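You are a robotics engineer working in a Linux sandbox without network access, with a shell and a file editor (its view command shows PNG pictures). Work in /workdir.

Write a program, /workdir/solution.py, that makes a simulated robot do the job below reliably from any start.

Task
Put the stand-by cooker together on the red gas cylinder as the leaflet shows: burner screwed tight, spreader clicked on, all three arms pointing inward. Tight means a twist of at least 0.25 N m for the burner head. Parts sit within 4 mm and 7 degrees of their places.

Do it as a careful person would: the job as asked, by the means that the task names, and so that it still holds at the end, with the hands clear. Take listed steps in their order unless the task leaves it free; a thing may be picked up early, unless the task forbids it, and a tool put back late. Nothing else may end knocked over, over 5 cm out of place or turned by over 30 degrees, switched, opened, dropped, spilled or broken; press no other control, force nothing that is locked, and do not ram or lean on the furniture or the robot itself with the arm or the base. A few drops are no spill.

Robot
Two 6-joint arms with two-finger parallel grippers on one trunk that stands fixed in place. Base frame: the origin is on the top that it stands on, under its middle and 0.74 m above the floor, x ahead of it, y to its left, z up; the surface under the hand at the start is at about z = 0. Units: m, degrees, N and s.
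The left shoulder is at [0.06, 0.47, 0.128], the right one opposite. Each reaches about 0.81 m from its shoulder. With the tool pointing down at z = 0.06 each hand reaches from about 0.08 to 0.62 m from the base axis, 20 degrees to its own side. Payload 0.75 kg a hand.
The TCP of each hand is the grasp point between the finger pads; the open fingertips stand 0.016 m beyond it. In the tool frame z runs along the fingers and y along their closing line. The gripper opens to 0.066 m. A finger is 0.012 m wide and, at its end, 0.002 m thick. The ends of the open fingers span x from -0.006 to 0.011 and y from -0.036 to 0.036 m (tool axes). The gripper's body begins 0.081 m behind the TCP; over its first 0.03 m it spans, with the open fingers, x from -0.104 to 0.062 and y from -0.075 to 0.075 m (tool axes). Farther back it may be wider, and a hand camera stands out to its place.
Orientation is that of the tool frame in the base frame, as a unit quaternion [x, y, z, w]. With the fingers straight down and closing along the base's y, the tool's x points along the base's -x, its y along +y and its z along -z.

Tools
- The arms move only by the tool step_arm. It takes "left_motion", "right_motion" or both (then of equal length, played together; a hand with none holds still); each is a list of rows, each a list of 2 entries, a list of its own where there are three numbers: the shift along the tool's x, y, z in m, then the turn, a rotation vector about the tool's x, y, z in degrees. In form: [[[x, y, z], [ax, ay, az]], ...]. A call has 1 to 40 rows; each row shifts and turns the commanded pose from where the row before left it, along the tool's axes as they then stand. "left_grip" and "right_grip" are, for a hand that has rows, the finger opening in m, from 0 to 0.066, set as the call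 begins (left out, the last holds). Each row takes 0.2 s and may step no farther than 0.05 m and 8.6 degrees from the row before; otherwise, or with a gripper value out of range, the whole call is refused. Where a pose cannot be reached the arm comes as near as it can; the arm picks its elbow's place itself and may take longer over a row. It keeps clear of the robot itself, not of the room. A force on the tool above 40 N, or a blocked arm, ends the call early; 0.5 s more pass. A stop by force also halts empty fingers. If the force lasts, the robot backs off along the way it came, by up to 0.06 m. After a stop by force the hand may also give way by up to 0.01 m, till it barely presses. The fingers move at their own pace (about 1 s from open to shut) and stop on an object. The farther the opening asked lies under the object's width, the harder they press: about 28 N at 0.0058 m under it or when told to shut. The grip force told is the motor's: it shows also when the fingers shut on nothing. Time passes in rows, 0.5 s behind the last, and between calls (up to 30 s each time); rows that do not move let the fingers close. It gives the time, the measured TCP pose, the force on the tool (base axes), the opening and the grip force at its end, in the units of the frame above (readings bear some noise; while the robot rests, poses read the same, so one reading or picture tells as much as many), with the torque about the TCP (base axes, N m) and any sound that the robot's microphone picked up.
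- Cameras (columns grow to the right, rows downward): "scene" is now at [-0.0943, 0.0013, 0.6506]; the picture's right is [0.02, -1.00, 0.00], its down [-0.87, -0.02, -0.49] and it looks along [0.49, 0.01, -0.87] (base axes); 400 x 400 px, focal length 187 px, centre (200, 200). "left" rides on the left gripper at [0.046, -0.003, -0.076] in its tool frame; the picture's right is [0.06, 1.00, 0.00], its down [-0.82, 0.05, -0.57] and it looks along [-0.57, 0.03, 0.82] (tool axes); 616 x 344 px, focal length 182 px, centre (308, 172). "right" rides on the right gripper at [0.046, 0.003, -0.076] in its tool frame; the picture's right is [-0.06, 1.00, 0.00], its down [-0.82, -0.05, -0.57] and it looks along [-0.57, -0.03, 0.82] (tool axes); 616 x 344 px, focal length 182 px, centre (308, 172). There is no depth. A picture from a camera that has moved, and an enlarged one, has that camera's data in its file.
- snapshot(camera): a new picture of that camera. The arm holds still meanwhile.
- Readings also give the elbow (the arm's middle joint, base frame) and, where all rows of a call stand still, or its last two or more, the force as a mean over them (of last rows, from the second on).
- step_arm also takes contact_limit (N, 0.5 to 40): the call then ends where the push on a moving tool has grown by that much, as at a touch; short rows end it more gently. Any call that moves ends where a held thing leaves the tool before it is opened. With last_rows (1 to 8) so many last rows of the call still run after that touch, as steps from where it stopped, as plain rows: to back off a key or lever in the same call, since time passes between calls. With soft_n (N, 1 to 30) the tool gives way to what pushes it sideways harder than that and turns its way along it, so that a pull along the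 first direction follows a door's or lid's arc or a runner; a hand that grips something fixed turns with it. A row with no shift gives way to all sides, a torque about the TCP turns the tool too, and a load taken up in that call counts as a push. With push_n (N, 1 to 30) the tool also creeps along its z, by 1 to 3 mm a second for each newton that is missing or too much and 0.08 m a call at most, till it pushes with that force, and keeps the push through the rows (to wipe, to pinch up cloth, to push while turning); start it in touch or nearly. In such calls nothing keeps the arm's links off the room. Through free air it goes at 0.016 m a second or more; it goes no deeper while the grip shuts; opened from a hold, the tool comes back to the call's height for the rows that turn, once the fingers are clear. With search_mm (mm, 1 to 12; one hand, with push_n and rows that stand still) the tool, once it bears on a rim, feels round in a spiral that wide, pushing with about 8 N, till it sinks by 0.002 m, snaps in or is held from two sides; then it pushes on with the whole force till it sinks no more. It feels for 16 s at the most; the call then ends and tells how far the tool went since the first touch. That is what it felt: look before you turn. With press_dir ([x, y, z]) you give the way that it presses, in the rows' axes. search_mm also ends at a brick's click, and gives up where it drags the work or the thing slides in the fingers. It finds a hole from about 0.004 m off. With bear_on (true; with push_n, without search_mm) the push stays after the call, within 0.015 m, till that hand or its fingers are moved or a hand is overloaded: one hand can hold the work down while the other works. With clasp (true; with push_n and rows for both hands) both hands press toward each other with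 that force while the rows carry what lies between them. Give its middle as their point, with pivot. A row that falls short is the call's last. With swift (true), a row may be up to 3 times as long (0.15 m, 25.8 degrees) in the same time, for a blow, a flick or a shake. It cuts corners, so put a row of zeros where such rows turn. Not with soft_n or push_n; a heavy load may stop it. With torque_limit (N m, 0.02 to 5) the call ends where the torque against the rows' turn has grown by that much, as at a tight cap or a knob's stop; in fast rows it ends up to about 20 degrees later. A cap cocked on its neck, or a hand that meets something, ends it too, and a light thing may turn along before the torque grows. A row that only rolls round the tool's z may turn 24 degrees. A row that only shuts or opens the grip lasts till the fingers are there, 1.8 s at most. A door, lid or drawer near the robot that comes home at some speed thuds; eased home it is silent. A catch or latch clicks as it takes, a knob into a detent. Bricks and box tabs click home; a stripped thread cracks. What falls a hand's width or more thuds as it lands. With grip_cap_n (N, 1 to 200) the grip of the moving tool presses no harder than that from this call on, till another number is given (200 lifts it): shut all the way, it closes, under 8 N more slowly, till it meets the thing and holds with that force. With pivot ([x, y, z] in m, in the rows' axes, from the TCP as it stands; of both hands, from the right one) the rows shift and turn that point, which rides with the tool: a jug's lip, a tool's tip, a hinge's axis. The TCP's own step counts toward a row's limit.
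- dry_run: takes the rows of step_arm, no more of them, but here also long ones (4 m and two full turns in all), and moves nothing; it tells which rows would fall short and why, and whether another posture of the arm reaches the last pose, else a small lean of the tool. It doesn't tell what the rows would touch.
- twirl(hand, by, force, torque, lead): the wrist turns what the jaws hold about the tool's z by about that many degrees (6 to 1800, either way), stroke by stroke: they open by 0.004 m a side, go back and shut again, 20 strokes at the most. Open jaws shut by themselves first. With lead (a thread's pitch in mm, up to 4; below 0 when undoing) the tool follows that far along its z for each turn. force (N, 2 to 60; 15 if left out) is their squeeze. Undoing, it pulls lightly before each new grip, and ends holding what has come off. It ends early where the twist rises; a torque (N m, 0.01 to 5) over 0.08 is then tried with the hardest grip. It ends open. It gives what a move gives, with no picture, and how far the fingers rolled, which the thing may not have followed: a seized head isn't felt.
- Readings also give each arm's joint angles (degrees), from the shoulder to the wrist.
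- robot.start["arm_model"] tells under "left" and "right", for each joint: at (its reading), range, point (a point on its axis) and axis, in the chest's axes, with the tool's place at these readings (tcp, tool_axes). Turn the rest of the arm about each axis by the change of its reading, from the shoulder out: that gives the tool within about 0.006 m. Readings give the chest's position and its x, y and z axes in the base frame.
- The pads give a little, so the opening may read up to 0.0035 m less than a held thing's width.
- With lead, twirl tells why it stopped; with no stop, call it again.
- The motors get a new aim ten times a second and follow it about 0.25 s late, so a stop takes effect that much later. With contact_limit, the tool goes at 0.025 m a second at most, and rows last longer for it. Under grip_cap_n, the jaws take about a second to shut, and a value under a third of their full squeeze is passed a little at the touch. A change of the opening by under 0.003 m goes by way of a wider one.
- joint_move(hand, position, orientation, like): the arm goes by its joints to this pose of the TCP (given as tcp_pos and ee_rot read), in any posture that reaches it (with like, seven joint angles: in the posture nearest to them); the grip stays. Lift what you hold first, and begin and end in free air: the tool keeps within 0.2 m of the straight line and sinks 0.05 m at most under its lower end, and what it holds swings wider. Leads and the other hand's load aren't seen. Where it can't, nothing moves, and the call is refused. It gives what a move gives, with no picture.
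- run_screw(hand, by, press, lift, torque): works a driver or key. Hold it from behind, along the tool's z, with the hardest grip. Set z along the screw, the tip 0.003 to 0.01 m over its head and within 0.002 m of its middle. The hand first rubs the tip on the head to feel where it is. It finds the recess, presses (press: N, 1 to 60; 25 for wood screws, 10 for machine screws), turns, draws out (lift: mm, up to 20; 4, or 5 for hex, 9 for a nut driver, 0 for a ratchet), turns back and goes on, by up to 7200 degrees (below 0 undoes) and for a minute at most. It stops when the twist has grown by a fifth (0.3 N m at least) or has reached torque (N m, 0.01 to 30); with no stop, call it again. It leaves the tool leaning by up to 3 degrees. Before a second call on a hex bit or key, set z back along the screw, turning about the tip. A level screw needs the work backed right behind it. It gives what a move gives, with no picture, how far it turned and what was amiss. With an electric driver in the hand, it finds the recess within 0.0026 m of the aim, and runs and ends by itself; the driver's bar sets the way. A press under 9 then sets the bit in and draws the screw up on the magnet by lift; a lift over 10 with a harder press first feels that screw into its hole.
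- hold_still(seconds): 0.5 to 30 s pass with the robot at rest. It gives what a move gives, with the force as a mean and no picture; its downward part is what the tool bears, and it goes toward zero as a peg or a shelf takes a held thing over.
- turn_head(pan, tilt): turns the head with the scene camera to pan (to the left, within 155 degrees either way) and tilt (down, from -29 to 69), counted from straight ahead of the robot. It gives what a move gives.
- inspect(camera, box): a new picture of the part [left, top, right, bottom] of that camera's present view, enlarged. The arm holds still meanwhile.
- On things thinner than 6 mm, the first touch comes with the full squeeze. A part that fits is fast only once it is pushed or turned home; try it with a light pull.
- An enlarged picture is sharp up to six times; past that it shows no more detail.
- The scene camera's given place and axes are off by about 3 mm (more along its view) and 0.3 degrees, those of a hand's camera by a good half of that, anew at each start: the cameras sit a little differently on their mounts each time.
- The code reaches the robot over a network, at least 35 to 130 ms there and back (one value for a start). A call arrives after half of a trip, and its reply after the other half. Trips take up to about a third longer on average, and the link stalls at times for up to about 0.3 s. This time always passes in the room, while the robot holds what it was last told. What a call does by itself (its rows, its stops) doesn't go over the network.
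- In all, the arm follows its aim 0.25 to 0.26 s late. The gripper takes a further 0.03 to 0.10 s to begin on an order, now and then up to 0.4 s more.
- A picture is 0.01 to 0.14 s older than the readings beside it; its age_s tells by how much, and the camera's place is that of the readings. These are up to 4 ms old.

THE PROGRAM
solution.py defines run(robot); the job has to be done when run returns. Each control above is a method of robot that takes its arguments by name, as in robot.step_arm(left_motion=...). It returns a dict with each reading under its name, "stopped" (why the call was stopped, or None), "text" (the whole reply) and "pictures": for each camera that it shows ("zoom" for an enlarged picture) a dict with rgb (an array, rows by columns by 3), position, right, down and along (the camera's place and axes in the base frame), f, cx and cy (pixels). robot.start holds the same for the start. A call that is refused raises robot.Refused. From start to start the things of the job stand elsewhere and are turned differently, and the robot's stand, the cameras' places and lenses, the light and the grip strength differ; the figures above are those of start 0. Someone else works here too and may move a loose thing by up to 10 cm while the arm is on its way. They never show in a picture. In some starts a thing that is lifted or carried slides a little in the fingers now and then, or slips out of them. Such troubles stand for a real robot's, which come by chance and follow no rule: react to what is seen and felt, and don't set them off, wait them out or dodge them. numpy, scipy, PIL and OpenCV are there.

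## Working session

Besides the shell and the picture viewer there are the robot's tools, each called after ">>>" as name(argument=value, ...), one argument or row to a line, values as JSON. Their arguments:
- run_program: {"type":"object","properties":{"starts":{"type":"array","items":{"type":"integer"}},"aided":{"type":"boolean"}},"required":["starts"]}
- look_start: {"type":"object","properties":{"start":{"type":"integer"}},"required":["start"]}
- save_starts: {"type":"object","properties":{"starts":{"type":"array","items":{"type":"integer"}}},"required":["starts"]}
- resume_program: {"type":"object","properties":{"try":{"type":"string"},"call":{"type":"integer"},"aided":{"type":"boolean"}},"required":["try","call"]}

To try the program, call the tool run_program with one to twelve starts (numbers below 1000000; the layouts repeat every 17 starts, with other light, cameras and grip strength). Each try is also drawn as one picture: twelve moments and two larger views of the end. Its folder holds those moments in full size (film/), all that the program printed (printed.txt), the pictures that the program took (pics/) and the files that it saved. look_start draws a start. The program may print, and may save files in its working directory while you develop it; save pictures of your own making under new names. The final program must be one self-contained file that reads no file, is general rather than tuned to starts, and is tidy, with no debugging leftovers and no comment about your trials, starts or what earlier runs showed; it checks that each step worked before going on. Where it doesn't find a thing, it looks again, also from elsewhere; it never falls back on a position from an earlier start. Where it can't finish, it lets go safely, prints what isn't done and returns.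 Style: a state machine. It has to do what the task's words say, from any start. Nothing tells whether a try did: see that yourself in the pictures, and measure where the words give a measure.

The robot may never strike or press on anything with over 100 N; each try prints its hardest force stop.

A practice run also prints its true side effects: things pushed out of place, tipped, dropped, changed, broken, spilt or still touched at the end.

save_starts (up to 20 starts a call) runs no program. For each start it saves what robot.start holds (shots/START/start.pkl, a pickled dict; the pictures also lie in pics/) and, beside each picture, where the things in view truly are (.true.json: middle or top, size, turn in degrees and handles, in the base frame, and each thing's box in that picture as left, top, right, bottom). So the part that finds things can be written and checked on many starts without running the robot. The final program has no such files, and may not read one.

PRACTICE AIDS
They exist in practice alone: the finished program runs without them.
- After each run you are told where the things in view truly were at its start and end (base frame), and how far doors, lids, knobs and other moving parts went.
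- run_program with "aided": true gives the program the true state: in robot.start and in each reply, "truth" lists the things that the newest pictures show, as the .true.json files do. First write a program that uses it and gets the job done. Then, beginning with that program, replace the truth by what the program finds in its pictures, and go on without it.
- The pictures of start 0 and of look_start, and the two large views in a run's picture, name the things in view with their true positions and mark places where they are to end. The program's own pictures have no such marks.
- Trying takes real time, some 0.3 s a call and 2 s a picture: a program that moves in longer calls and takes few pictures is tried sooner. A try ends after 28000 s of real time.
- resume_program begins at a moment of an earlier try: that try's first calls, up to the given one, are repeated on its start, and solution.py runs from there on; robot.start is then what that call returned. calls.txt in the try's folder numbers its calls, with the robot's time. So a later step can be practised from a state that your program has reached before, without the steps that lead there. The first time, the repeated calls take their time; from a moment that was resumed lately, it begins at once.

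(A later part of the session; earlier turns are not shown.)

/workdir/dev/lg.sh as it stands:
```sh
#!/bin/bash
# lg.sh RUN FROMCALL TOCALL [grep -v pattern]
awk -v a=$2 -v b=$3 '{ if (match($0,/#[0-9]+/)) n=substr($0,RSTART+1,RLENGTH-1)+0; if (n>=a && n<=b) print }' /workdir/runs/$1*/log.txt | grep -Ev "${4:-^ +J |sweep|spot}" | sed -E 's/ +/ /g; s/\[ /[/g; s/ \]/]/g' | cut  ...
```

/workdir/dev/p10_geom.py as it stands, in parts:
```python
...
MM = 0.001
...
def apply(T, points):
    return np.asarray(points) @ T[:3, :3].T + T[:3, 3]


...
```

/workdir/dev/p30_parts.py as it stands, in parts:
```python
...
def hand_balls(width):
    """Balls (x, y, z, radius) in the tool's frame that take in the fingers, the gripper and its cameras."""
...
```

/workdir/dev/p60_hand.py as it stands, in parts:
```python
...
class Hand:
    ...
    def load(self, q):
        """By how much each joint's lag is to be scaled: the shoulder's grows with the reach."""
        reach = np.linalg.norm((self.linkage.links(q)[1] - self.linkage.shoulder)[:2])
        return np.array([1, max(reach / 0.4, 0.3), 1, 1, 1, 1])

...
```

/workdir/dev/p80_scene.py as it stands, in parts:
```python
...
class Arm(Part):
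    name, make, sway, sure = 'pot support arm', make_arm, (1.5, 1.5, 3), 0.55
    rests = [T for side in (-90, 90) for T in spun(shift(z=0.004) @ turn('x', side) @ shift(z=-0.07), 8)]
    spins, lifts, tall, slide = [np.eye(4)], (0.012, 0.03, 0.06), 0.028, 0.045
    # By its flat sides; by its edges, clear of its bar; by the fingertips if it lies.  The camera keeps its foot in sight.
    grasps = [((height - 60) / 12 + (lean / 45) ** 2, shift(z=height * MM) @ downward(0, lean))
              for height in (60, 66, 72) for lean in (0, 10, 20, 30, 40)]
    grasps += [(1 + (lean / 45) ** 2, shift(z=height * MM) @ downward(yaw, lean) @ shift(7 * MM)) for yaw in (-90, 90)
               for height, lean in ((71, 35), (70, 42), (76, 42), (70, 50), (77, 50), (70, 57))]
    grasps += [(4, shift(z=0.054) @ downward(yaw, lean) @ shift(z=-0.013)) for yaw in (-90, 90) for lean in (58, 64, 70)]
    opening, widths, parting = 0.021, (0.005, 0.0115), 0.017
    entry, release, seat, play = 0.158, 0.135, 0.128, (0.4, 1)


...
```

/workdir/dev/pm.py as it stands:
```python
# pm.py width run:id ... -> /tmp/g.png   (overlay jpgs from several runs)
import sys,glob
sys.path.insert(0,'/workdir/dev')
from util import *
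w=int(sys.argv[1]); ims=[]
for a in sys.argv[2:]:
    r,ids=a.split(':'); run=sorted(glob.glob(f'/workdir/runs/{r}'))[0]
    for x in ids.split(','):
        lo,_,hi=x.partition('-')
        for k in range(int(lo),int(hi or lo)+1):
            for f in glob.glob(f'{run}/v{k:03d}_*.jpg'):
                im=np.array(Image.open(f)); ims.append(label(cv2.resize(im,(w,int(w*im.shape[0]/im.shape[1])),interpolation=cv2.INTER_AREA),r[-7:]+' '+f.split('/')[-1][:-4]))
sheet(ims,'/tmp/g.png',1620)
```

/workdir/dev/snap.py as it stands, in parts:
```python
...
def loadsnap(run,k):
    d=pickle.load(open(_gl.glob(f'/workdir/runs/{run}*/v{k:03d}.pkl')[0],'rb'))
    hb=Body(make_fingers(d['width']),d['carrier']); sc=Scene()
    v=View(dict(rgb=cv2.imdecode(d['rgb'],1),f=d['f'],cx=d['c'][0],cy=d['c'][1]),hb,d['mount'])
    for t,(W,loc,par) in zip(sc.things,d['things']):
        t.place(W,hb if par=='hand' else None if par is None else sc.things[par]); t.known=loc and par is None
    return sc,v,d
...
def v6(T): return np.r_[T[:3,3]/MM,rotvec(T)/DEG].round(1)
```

```bash
cd /workdir/dev; python3 pm.py 800 031_start224:29,31,32,33; ls ../runs/031_start224/pics | tail -40 | tr '\n' ' '; W=220 ./lg.sh 031_start224 0 150 '^ +J ' | grep -B6 'spot burner' | cut -c1-160
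```

```text
163_zoom.json 163_zoom.png 164_zoom.json 164_zoom.png 165_zoom.json 165_zoom.png 166_zoom.json 166_zoom.png 167_zoom.json 167_zoom.png 168_zoom.json 168_zoom.png 169_zoom.json 169_zoom.png 170_zoom.json 170_zoom.png 173_zoom.json 173_zoom.png 178_scene.json 178_scene.png 179_zoom.json 179_zoom.png 180_zoom.json 180_zoom.png 181_zoom.json 181_zoom.png 182_zoom.json 182_zoom.png 183_zoom.json 183_zoom.png 184_zoom.json 184_zoom.png 185_zoom.json 185_zoom.png 186_zoom.json 186_zoom.png 187_zoom.json 187_zoom.png 190_zoom.json 190_zoom.png  spot arm holder True [274.3 -179.1 -0. -0. -0.6 79.5]
 sweep 1x25383 1.7s [(0.71, [223.0, 202.0, -0.0]), (0.67, [224.0, 202.0, -0.0]), (0.67, [224.0, 202.0, 0.0])]
 sweep 1x441 2.8s [(0.75, [223.0, 202.0, 0.0]), (0.63, [223.0, 203.0, 0.0]), (0.58, [226.0, 202.0, 0.0])]
 spot wind shield True [223.1 202.4 0. 0.1 0.4 -0.]
 sweep 31x24474 16.0s [(0.53, [492.0, 196.0, 10.0]), (0.45, [534.0, 247.0, 13.0]), (0.43, [518.0, 249.0, 15.0])]
 sweep 31x441 8.8s [(0.62, [489.0, 194.0, 13.0]), (0.41, [532.0, 246.0, 13.0]), (0.3, [520.0, 249.0, 14.0])]
 spot burner head True [488.8 194.4 12.7 -52.5 64.9 66.9]
--
 spot cylinder True [266.8 16.6 -7.1 0.1 0.2 -0.2]
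 sweep 45x289 14.8s [(0.74, [274.0, -179.0, -0.0]), (0.54, [268.0, -176.0, 0.0]), (0.42, [281.0, -182.0, -0.0])]
 spot arm holder True [274.2 -179. -0. 0. -0.5 79.5]
 sweep 1x441 7.0s [(0.75, [223.0, 203.0, -0.0]), (0.75, [223.0, 202.0, 0.0]), (0.57, [224.0, 201.0, 0.0])]
 spot wind shield True [223.2 202.5 -0. 0.3 0.5 0.]
 sweep 31x441 8.8s [(0.63, [494.0, 196.0, 7.0]), (0.41, [534.0, 246.0, 12.0]), (0.31, [520.0, 248.0, 16.0])]
 spot burner head True [494.3 196.3 6.7 -52.5 65.5 66.4]
--
 fathom 0.23 [-2. -1.2 170.9 1. 1. -0.] v030
 recall burner head False
 sweep 31x25153 2.7s [(0.53, [490.0, 196.0, 11.0]), (0.42, [534.0, 246.0, 13.0]), (0.42, [518.0, 249.0, 15.0])]
 sweep 31x441 1.4s [(0.4, [533.0, 245.0, 12.0]), (0.33, [521.0, 248.0, 15.0]), (0.26, [531.0, 215.0, 13.0])]
 sweep 31x25153 4.2s [(0.54, [492.0, 197.0, 8.0]), (0.44, [534.0, 247.0, 12.0]), (0.42, [521.0, 250.0, 12.0])]
 sweep 31x441 3.3s [(0.63, [494.0, 196.0, 7.0]), (0.41, [533.0, 246.0, 12.0]), (0.37, [525.0, 247.0, 14.0])]
 spot burner head True [493.5 196. 7.3 -52.5 64.9 66.9]
--
 sweep 45x289 5.8s [(0.76, [274.0, -178.0, -0.0]), (0.54, [268.0, -176.0, 0.0]), (0.43, [282.0, -182.0, -0.0])]
 spot arm holder True [274. -178.4 -0. 0.1 -0.5 79.4]
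 sweep 31x441 1.7s [(0.37, [472.0, 192.0, 22.0]), (0.34, [539.0, 237.0, 15.0]), (0.31, [445.0, 241.0, 15.0])]
 sweep 31x25137 4.6s [(0.63, [490.0, 192.0, 11.0]), (0.29, [452.0, 60.0, 16.0]), (0.13, [417.0, 103.0, 18.0])]
 sweep 31x441 3.2s [(0.38, [476.0, 193.0, 17.0]), (0.38, [531.0, 255.0, 14.0]), (0.37, [486.0, 191.0, 15.0])]
 sweep 31x441 1.5s [(0.73, [443.0, 52.0, 13.0]), (0.31, [450.0, 50.0, 15.0]), (0.0, [445.0, 60.0, 15.0])]
 spot burner head True [443.1 52. 13.1 -95.4 13.2 138.4]
```

View /tmp/g.png

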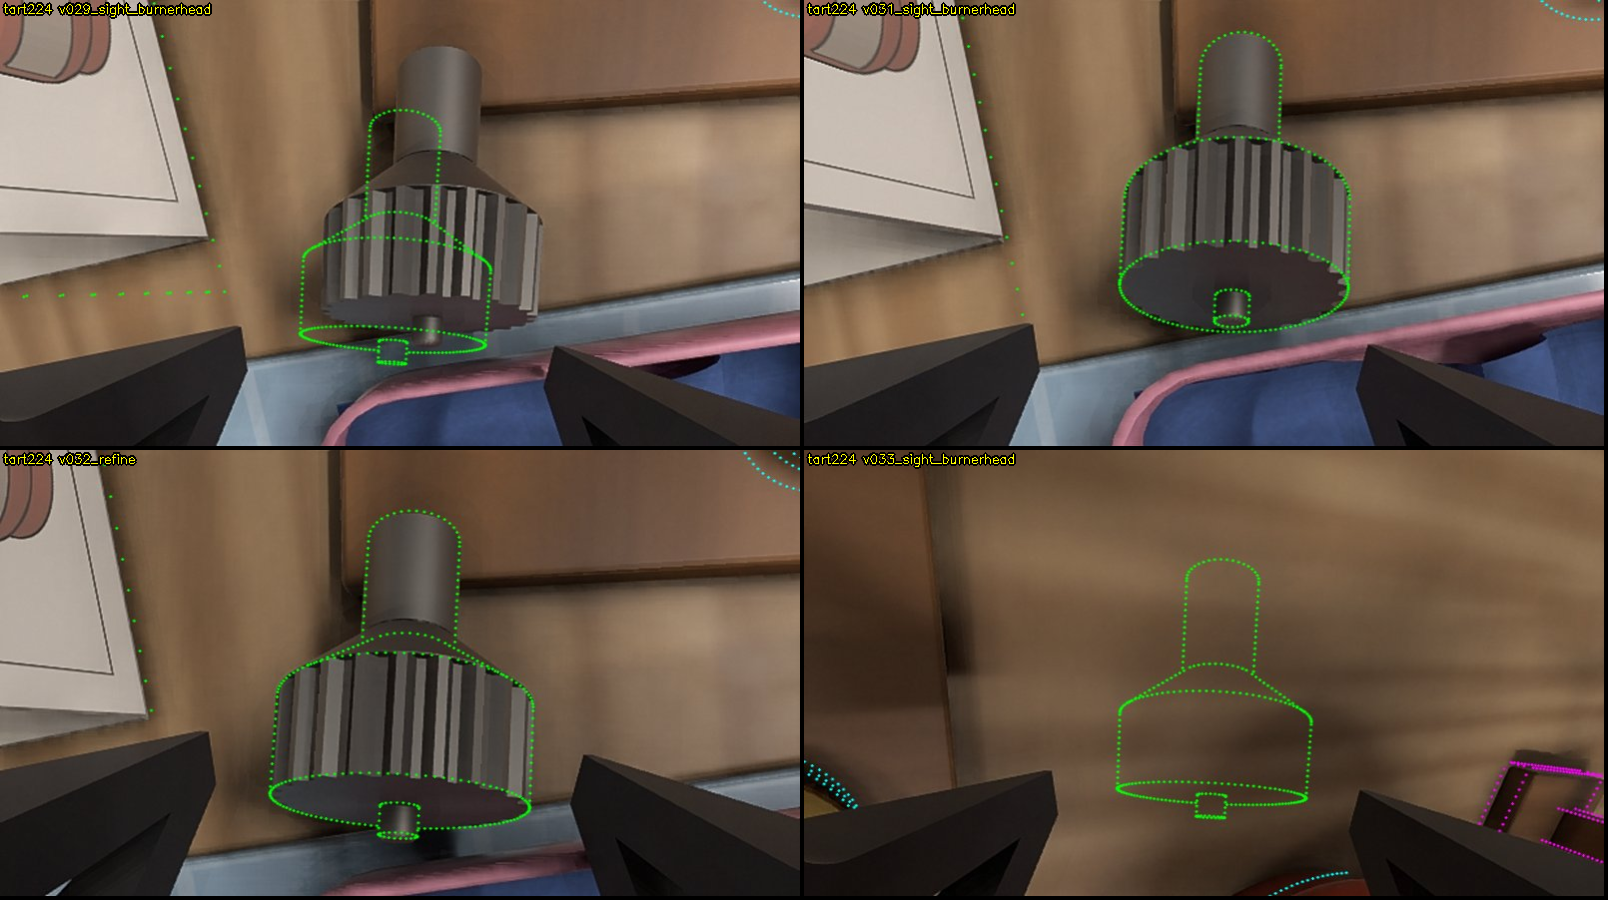

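```bash
cd /workdir/dev; W=260 ./lg.sh 031_start224 129 132 'sweep|spot' | grep ' J '; W=260 ./lg.sh 031_start224 165 166 'sweep|spot' | grep ' J '; cat snap.py | head -40; python3 - <<'E'
import json,glob
for f in sorted(glob.glob('/workdir/shots/3/pics/*scene*.true.json')):
    d=json.load(open(f))
    for t in (d if isinstance(d,list) else d.get('things',d)):
        if any(k in t['name'] for k in ('tray','dish','towel','napkin','board','tier','rack','holder','leaflet')): print({k:v for k,v in t.items() if k not in('box','handles')})
E
ls ../runs/031_start224/film | head -20
```

```text
 J l 0 0 q 16.41 23.33 92.44 28.17 59.60 76.76 went 0.30 -0.71 0.45 0.00 0.02 0.46 lag 0.28 -1.74 0.16 0.39 -0.28 0.32 err 0.09 -0.12 0.03 -0.32 0.07 -0.07 mm [-0.6 0.2 0.4]
 J l 0 0 q 17.83 25.97 92.79 29.71 56.20 76.63 went 0.38 0.78 0.05 0.37 -0.89 -0.16 lag 0.45 0.28 0.23 0.23 -0.70 -0.28 err -0.13 -0.37 -0.05 0.11 0.25 0.48 mm [0.4 0.4 3.5]
 J l 0 0 q 17.98 26.37 92.64 31.68 54.08 77.26 went 0.31 0.74 0.04 0.39 -0.74 -0.40 lag 1.48 2.57 0.68 -0.18 -1.52 -2.26 err -1.10 -2.45 -0.48 0.46 0.94 2.22 mm [7.2 5.3 24.]
 J l 0 0 q 16.50 19.75 100.42 33.53 50.12 64.65 went 0.11 -0.66 0.40 0.03 0.07 0.26 lag 0.17 -1.70 0.04 0.43 0.03 0.04 err 0.14 0.02 0.19 -0.20 -0.01 0.25 mm [-1.6 -0.3 -1.5]
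 J l 0 0 q 17.45 22.26 98.86 35.87 47.20 64.86 went 0.40 0.89 -0.22 0.44 -0.79 -0.30 lag 0.90 0.86 0.19 -0.30 -0.85 -1.37 err -0.66 -0.99 -0.86 0.63 0.36 1.39 mm [7.3 1.8 13.8]
from all import *
import glob as _gl
def loadsnap(run,k):
    d=pickle.load(open(_gl.glob(f'/workdir/runs/{run}*/v{k:03d}.pkl')[0],'rb'))
    hb=Body(make_fingers(d['width']),d['carrier']); sc=Scene()
    v=View(dict(rgb=cv2.imdecode(d['rgb'],1),f=d['f'],cx=d['c'][0],cy=d['c'][1]),hb,d['mount'])
    for t,(W,loc,par) in zip(sc.things,d['things']):
        t.place(W,hb if par=='hand' else None if par is None else sc.things[par]); t.known=loc and par is None
    return sc,v,d
def crop(v,point,half,out=400,bodies=(),others=()):
    c=v.project(np.array([point]))[0]; r=half*v.f/apply(inv(v.camera),point)[2]; k=out/(2*r)
    M=np.array([[k,0,out/2-k*(c[0]-.5)-.5],[0,k,out/2-k*(c[1]-.5)-.5]]); im=cv2.warpAffine(v.rgb,M,(out,out),flags=cv2.INTER_CUBIC)
    im=np.clip((im/255.)**.75*255,0,255).astype(np.uint8)
    for i,b in enumerate(bodies):
        for p in v.marks(b.world,v.outline(b,[*bodies,*others,v.carrier]))[0]:
            q=(p-c)*k+out/2-.5
            if np.abs(q).max()<1e4: cv2.circle(im,(int(q[0]*16),int(q[1]*16)),18,[(0,255,0),(0,255,255),(255,0,255),(255,255,0)][i%4],-1,cv2.LINE_AA,4)
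    return im
def v6(T): return np.r_[T[:3,3]/MM,rotvec(T)/DEG].round(1)
{'name': 'arm holder', 'centre': [0.278, -0.164, 0.026], 'size': [0.09, 0.17, 0.052], 'yaw': -101.0, 'tilt': 0, 'foot_top_z': [0.0, 0.052]}
{'name': 'burner board', 'centre': [0.427, 0.161, 0.011], 'size': [0.08, 0.14, 0.022], 'yaw': -98.0, 'tilt': 0, 'foot_top_z': [0.0, 0.022]}
{'name': 'pulp egg holder', 'centre': [0.275, -0.405, 0.007], 'size': [0.15, 0.1, 0.014], 'yaw': -90.0, 'tilt': 0, 'foot_top_z': [0.0, 0.014]}
{'name': 'upper egg tier', 'centre': [0.445, -0.395, 0.01], 'size': [0.156, 0.154, 0.02], 'yaw': -90.0, 'tilt': 0, 'foot_top_z': [0.0, 0.02]}
{'name': 'stand-by cooker leaflet', 'centre': [0.655, 0.0, 0.133], 'size': [0.42, 0.193, 0.265], 'yaw': -90.0, 'tilt': 0, 'foot_top_z': [0.0, 0.265]}
00_0s.png
01_18s.png
02_40s.png
03_66s.png
04_85s.png
05_121s.png
06_159s.png
07_190s.png
08_223s.png
09_254s.png
10_298s.png
11_341s.png
```

View /workdir/runs/031_start224/film.png

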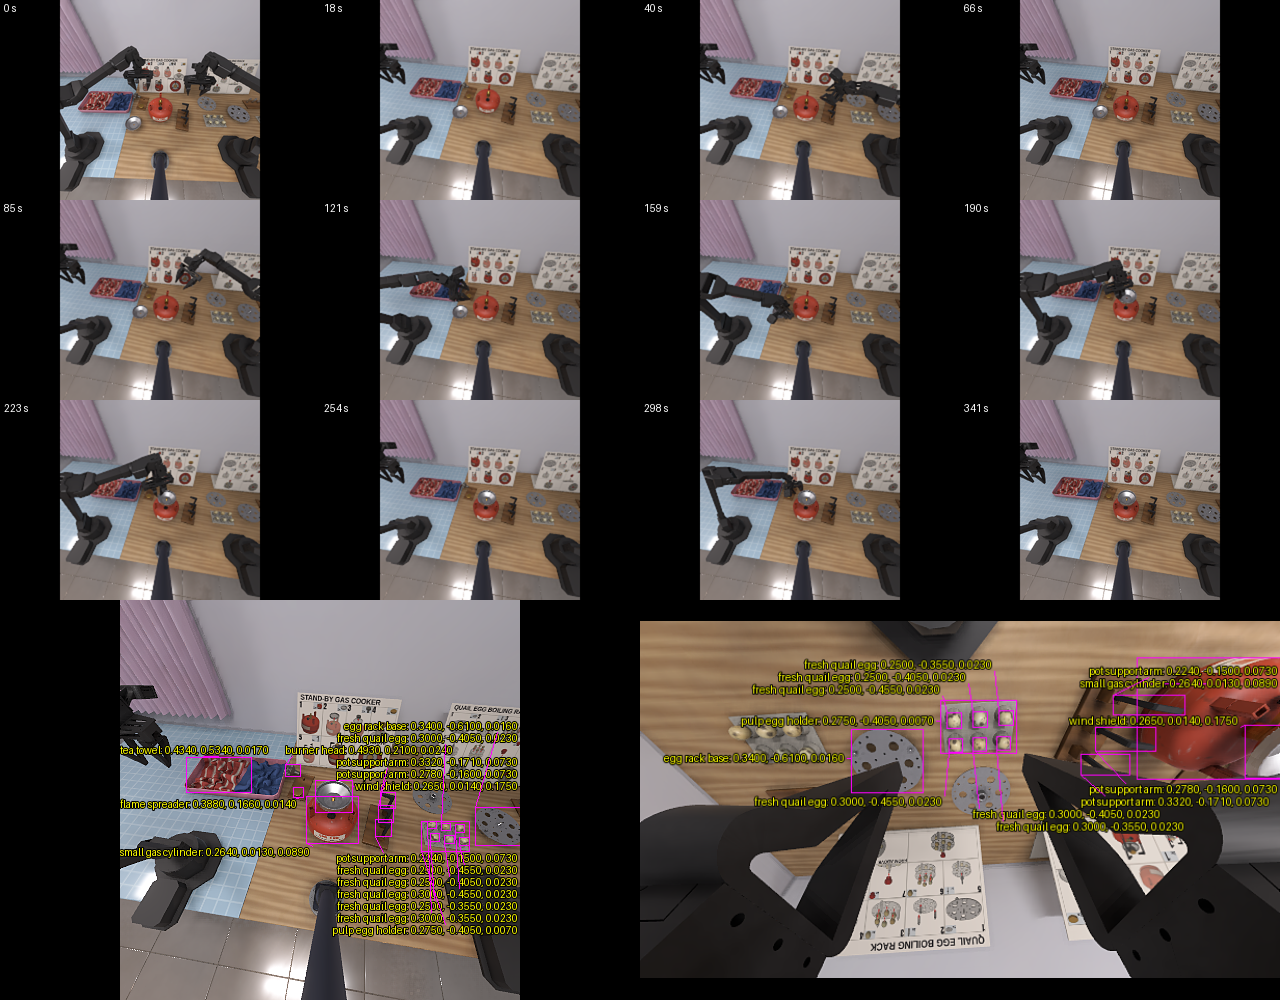

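```bash
cd /workdir/dev; cat all.py; python3 - <<'E'
from snap import *
np.set_printoptions(precision=0,suppress=True,linewidth=200)
sc,v,d=loadsnap('031_start224',32)
T=d['carrier']; print(v6(T)); print((T[:3,:3]*100))
b=hand_balls(0.066); P=apply(T,b[:,:3])
for k in np.argsort(P[:,2]-b[:,3])[:4]: print(b[k]/MM,P[k]/MM)
for k in range(len(b)-16,len(b)): print(b[k]/MM,P[k]/MM,(P[k,2]-b[k,3])/MM)
print(v6(sc.head.world), v6(sc.leaflet.world))
import json,glob
for f in sorted(glob.glob('/workdir/shots/*/pics/*.true.json')):
    dd=json.load(open(f))
    for t in (dd if isinstance(dd,list) else dd.get('things',dd)):
        if 'tray' in t['name'] and '/3/' in f or 'tray' in t['name'] and '/4/' in f: print(f,{k:v for k,v in t.items() if k not in('box','handles')})
E
```

```text
import sys; sys.path.insert(0,'/workdir/dev')
from util import *
from util import grid as gridpic
import glob as _g
for _f in sorted(_g.glob('/workdir/dev/p[0-9]*_*.py')): exec(compile(open(_f).read(),_f,'exec'))
def readpose(r, h):
    T = np.eye(4); T[:3, :3] = Rotation.from_quat(r[h + '_ee_rot']).as_matrix(); T[:3, 3] = r[h + '_tcp_pos']; return T
def start(n): return pickle.load(open(f'/workdir/shots/{n}/start.pkl','rb'))
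def tune(make,D,keys,S,sweeps=4,delta=0.5,others=lambda v:(),spreads=(1,.5)):
    for it in range(sweeps):
        for v,b,w in S: b.shape=make(D,b)
        for v,b,w in S: fit([(v,b)],others(v),spreads=spreads)
        def sc(D):
            t=0;n=0
            for v,b,w in S:
                b.shape=make(D,b); rows=v.outline(b,others(v)); px,nr,dp=v.marks(b.world,rows)
                o,c=v.edges_near(px,nr,rows[:,6:9],4.)
                wt=rows[:,9]*v.holds(px)
                t+=w*((c*np.exp(-.5*(o/np.hypot(.8,.3*MM*v.f/dp)[:,None])**2)).max(1)@wt)/wt.sum(); n+=w
            return t/n
        s0=sc(D)
        for k in keys:
            d=delta
            a,c=sc({**D,k:D[k]-d}),sc({**D,k:D[k]+d})
            den=a+c-2*s0
            x=np.clip((a-c)/(2*den),-2,2) if den<0 else 2*np.sign(c-a)
            s1=sc({**D,k:D[k]+x*d})
            if s1>s0: D[k]+=x*d; s0=s1
        print(round(s0,4),{k:round(float(D[k]),2) for k in keys},flush=True)
    for v,b,w in S: b.shape=make(D,b)
[ 491.  250.   59.   99. -126.   34.]
[[-25. -97.   3.]
 [-85.  20. -49.]
 [ 46. -15. -87.]]
[-3. 35. 16.  0.] [459. 252.  38.]
[-3. 33. 16.  0.] [460. 252.  38.]
[ 2. 35. 16.  0.] [457. 247.  41.]
[ 2. 33. 16.  0.] [459. 247.  41.]
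[  0. -60. -92.  21.] [546. 283. 148.] 127.15615417842263
[  0. -40. -92.  21.] [527. 287. 145.] 124.14681630556342
[  0. -20. -92.  21.] [508. 291. 142.] 121.13747843270424
[  0.   0. -92.  21.] [488. 295. 139.] 118.12814055984506
[  0.  20. -92.  21.] [469. 299. 136.] 115.11880268698586
[  0.  40. -92.  21.] [450. 303. 133.] 112.10946481412665
[  0.  60. -92.  21.] [430. 307. 130.] 109.10012694126749
[ 50.   0. -84.  14.] [476. 248. 155.] 141.27739824214052
[ 30.   0. -88.  10.] [481. 267. 150.] 139.51658988712407
[ -80.  -12. -120.   25.] [519. 374. 128.] 103.37393063202038
[ -80.   12. -120.   25.] [496. 379. 125.] 99.76272518458934
[ -45.    0. -130.   22.] [498. 351. 152.] 129.50125528499518
[   0.    0. -120.   36.] [487. 308. 164.] 127.58945568640509
[   0.    0. -145.   36.] [486. 320. 185.] 149.42991562083367
[   0.    0. -170.   36.] [486. 333. 207.] 171.2703755552623
[   0.    0. -200.   36.] [485. 347. 233.] 197.47892747657662
[483. 191.  21. -53.  65.  67.] [561.  39.   0.   0.  -7.   0.]
```

View /workdir/runs/031_start224/film/09_254s.png

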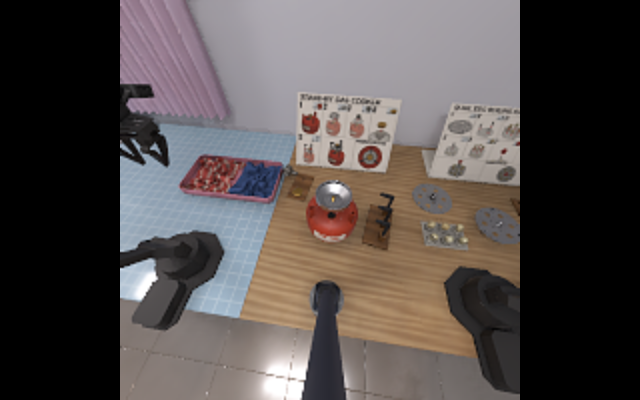

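```bash
cd /workdir; for s in 232 234; do grep -E '^==|^!!' runs/031_start$s/log.txt | cut -c1-150 | sed -E 's/real=[0-9]+//; s/ +/ /g; s/pot support //' | sed -n '27,$p' | grep -vE 'survey|calibr|choose|recover|check|release|lift' | tr '\n' '|' | cut -c1-2200; echo; done; grep -B12 -m1 '^!! mate' runs/031_start232/log.txt | grep -v ' J ' | cut -c1-220; grep -B12 -m1 '^!! mate' runs/031_start234/log.txt | grep -v ' J ' | cut -c1-220
```

```text
== mate #182 t=401 left flame spreader grasp[ 2. 0. 19. 0. 180. 0.] place[ 0. 0. 0. 0. 0. 70.]|== click #209 t=427 |== pick #214 t=434 right arm grasp[ 0. 0. 66. 0. 160. 0.] place[-37.5 -65. 0. 0. 0. 60. ]|== carry #230 t=470 |== mate #234 t=480 right arm grasp[ 0. 0. 66. 0. 160. 0.] place[-37.5 -65. 0. 0. 0. 60. ]|== lower #256 t=505 |== pick #266 t=514 left arm grasp[ 0. 0. 60. 0. 180. 0.] place[-37.5 65. 0. 0. 0. -60. ]|== carry #281 t=552 |== mate #285 t=565 left arm grasp[ 0. 0. 60. 0. 180. 0.] place[-37.5 65. 0. 0. 0. -60. ]|== lower #299 t=580 |== pick #309 t=590 right arm grasp[ 0. 0. 66. 0. 160. 0.] place[-37.5 -65. 0. 0. 0. 60. ]|== carry #324 t=625 |== mate #328 t=635 right arm grasp[ 0. 0. 66. 0. 160. 0.] place[-37.5 -65. 0. 0. 0. 60. ]|== lower #362 t=671 |== pick #372 t=681 right arm grasp[ -0. 4.5 71.6 97.5 97.5 -45.5] place[ 75. 0. 0. 0. 0. 180.]|== carry #386 t=711 |== mate #390 t=723 right arm grasp[ -0. 4.5 71.6 97.5 97.5 -45.5] place[ 75. 0. 0. 0. 0. 180.]|!! mate Lost('the cylinder is not where it was')|== carry #402 t=735 |== mate #406 t=762 right arm grasp[ -0. 4.5 71.6 97.5 97.5 -45.5] place[ 75. 0. 0. 0. 0. 180.]|!! mate Lost('the cylinder is not where it was')|== carry #418 t=774 |== mate #422 t=800 right arm grasp[ -0. 4.5 71.6 97.5 97.5 -45.5] place[ 75. 0. 0. 0. 0. 180.]|!! mate Lost('the cylinder is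 not where it was')|== carry #434 t=812 |== mate #438 t=838 right arm grasp[ -0. 4.5 71.6 97.5 97.5 -45.5] place[ 75. 0. 0. 0. 0. 180.]|!! mate Lost('the cylinder is not where it was')|== give_up #455 t=857 |== lay #456 t=860 |!! lay Setback('the right hand was stopped: stopped in row 10 (right hand): the held thing left the tool; the commanded pose is now the measured one')|!! give_up Setback('the right hand was stopped: stopped in row 10 (right hand): the held thing left the tool; the commanded pose is now the measured o|

== click #190 t=406 |== pick #195 t=414 right arm grasp[ 0. 0. 66. 0. 150. 0.] place[-37.5 -65. 0. 0. 0. 60. ]|== carry #211 t=450 |== mate #215 t=459 right arm grasp[ 0. 0. 66. 0. 150. 0.] place[-37.5 -65. 0. 0. 0. 60. ]|== lower #276 t=529 |== pick #286 t=540 left arm grasp[ 0. 0. 60. 0. 180. 0.] place[-37.5 65. 0. 0. 0. -60. ]|== carry #301 t=579 |== mate #305 t=591 left arm grasp[ 0. 0. 60. 0. 180. 0.] place[-37.5 65. 0. 0. 0. -60. ]|== lower #323 t=610 |== pick #336 t=623 right arm grasp[ -0. 3.8 64.1 92.8 92.8 -50.4] place[ 75. 0. 0. 0. 0. 180.]|== carry #351 t=657 |== mate #355 t=669 right arm grasp[ -0. 3.8 64.1 92.8 92.8 -50.4] place[ 75. 0. 0. 0. 0. 180.]|!! mate Lost('the cylinder is not where it was')|== carry #420 t=742 |== lay #420 t=742 |== pick #437 t=778 right arm grasp[ 0. 0. 66. 0. 150. 0.] place[-37.5 -65. 0. 0. 0. 60. ]|== carry #451 t=820 |== mate #455 t=830 right arm grasp[ 0. 0. 66. 0. 150. 0.] place[-37.5 -65. 0. 0. 0. 60. ]|== lower #493 t=874 |== give_up #530 t=900 |

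     sweep 1x1323 0.8s [(0.58, [293.0, 108.0, -1.0]), (0.52, [287.0, 115.0, -3.0]), (0.49, [297.0, 102.0, 2.0])]
     sweep 49x9 0.9s [(0.52, [294.0, 107.0, -1.0]), (0.29, [295.0, 108.0, -0.0]), (0.26, [293.0, 107.0, -1.0])]
  sight cylinder [293.1 108.   -0.7  -0.1   0.2  -3.7] moved [ 0.1 -4.7  0.8] v117
      #389 r step5  t=723 p=[368.6 100.8 253.5] F=[6.  8.6 0.3] tw=0.04 r=-35.6 w=9.3  
     sweep 25x901 2.3s [(0.93, [369.0, 101.0, 254.0]), (0.89, [369.0, 102.0, 254.0]), (0.88, [369.0, 101.0, 253.0])]
  gauge 0.92 [ 0.2 -0.1 -0.5 -0.1  0.7  0.1] -> [ 0.3 -0.1 -0.4 -0.2  0.8  0.3] v118
== mate #390 t=723 real=1154 right pot support arm grasp[ -0.    4.5  71.6  97.5  97.5 -45.5] place[ 75.   0.   0.   0.   0. 180.]
      #391 r step7  t=727 p=[369.1  99.4 236.2] F=[ 9.6 11.9  1.9] tw=0.04 r=-37.9 w=9.3  
  refine ['pot  [ 0.1 -0.  -0.   0.  -0.1 -0. ]', 'cyli [ 0.7  0.3  0.3  0.1 -0.1  0. ]'] ar84 cy9 sh63 he69 sp71 ar11 so49 v119
!! mate Lost('the cylinder is not where it was')
  refine ['pot  [-0.   0.1 -0.2  0.1  0.   0. ]', 'cyli [ 0.   0.   0.2  0.  -0.   0. ]'] ar84 cy14 sh65 he58 sp37 so77 v113
  LOOK [  0.    0.4 161.1] tilt [ 0.6 -0.2  0.2]
      #404 r step7  t=727 p=[416.3  99.6 220.4] F=[-1.2 -2.6  2.3] tw=0.02 r=-56.8 w=9.0  
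  refine ['pot  [ 0.  -0.1 -0.   0.1 -0.  -0. ]', 'cyli [-0.4 -0.   0.  -0.  -0.  -0. ]'] ar95 cy15 sh66 he63 sp27 so79 v114
  LOOK [ -1.3  -0.1 157.4] tilt [ 0.8 -0.5 -0. ]
      #407 r step6  t=730 p=[416.9  99.9 229.7] F=[-4.3 -5.2 -1.4] tw=-0.07 r=-54.9 w=9.0  
     sweep 25x901 2.3s [(0.81, [417.0, 102.0, 231.0]), (0.81, [417.0, 102.0, 232.0]), (0.8, [417.0, 101.0, 232.0])]
  gauge 0.83 [ 0.  -0.1 -1.  -0.1  2.6  0.1] -> [-0.1 -0.1 -1.2 -0.2  3.3  0.1] v115
      #409 r step5  t=733 p=[414.5  98.4 225.3] F=[10.9 13.   0.2] tw=0.07 r=-58.5 w=9.0  
  refine ['pot  [ 0.  0. -0.  0. -0.  0.]', 'cyli [ 0.4  0.2 -0.3 -0.   0.   0. ]'] ar84 cy10 sh65 he54 sp38 so46 v116
!! mate Lost('the cylinder is not where it was')
```

```bash
cd /workdir/dev; python3 pm.py 800 031_start232:117,119,122 031_start234:113,114,116; W=200 ./lg.sh 031_start234 355 410 | grep -E 'LOOK|refine|gauge' | sed -E 's/refine \[.*\] (ar)/\1/' | cut -c1-100 | tr '\n' '|'
```

```text
 ar83 cy12 sh64 he58 sp40 so73 v105| LOOK [-0.5 1.8 162.6] tilt [0.1 0. 0.4]| ar97 cy14 sh65 he60 sp9 so84 v106| LOOK [-0.3 1.4 158.7] tilt [0.5 1.7 1.3]| ar87 cy13 sh65 he60 sp4 so75 v107| LOOK [0. 0.9 161.1] tilt [0.4 3.4 1.5]| ar86 cy12 sh66 he56 sp2 so75 v108| LOOK [0.5 0.3 161.1] tilt [0.6 3.9 1.7]| ar84 cy12 sh65 he62 so76 v109| LOOK [-0.6 -0.6 160.3] tilt [0.4 4.1 1.6]| gauge 0.83 [0.1 -0.1 -1.4 -0.1 2. -0.] -> [-0.2 -0.1 -1.5 -0.1 2.2 -0.] v110| ar83 cy10 sh63 he62 sp55 so53 v111| LOOK [0.8 0.1 164.6] tilt [0.3 0. 0.3]| ar87 cy13 sh65 he60 sp31 so76 v112| LOOK [0.4 -0.6 159.9] tilt [0.3 -0.2 0.3]| ar84 cy14 sh65 he58 sp37 so77 v113| LOOK [0. 0.4 161.1] tilt [0.6 -0.2 0.2]| ar95 cy15 sh66 he63 sp27 so79 v114| LOOK [-1.3 -0.1 157.4] tilt [0.8 -0.5 -0.]| gauge 0.83 [0. -0.1 -1. -0.1 2.6 0.1] -> [-0.1 -0.1 -1.2 -0.2 3.3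 0.1] v115| ar84 cy10 sh65 he54 sp38 so46 v116|
```

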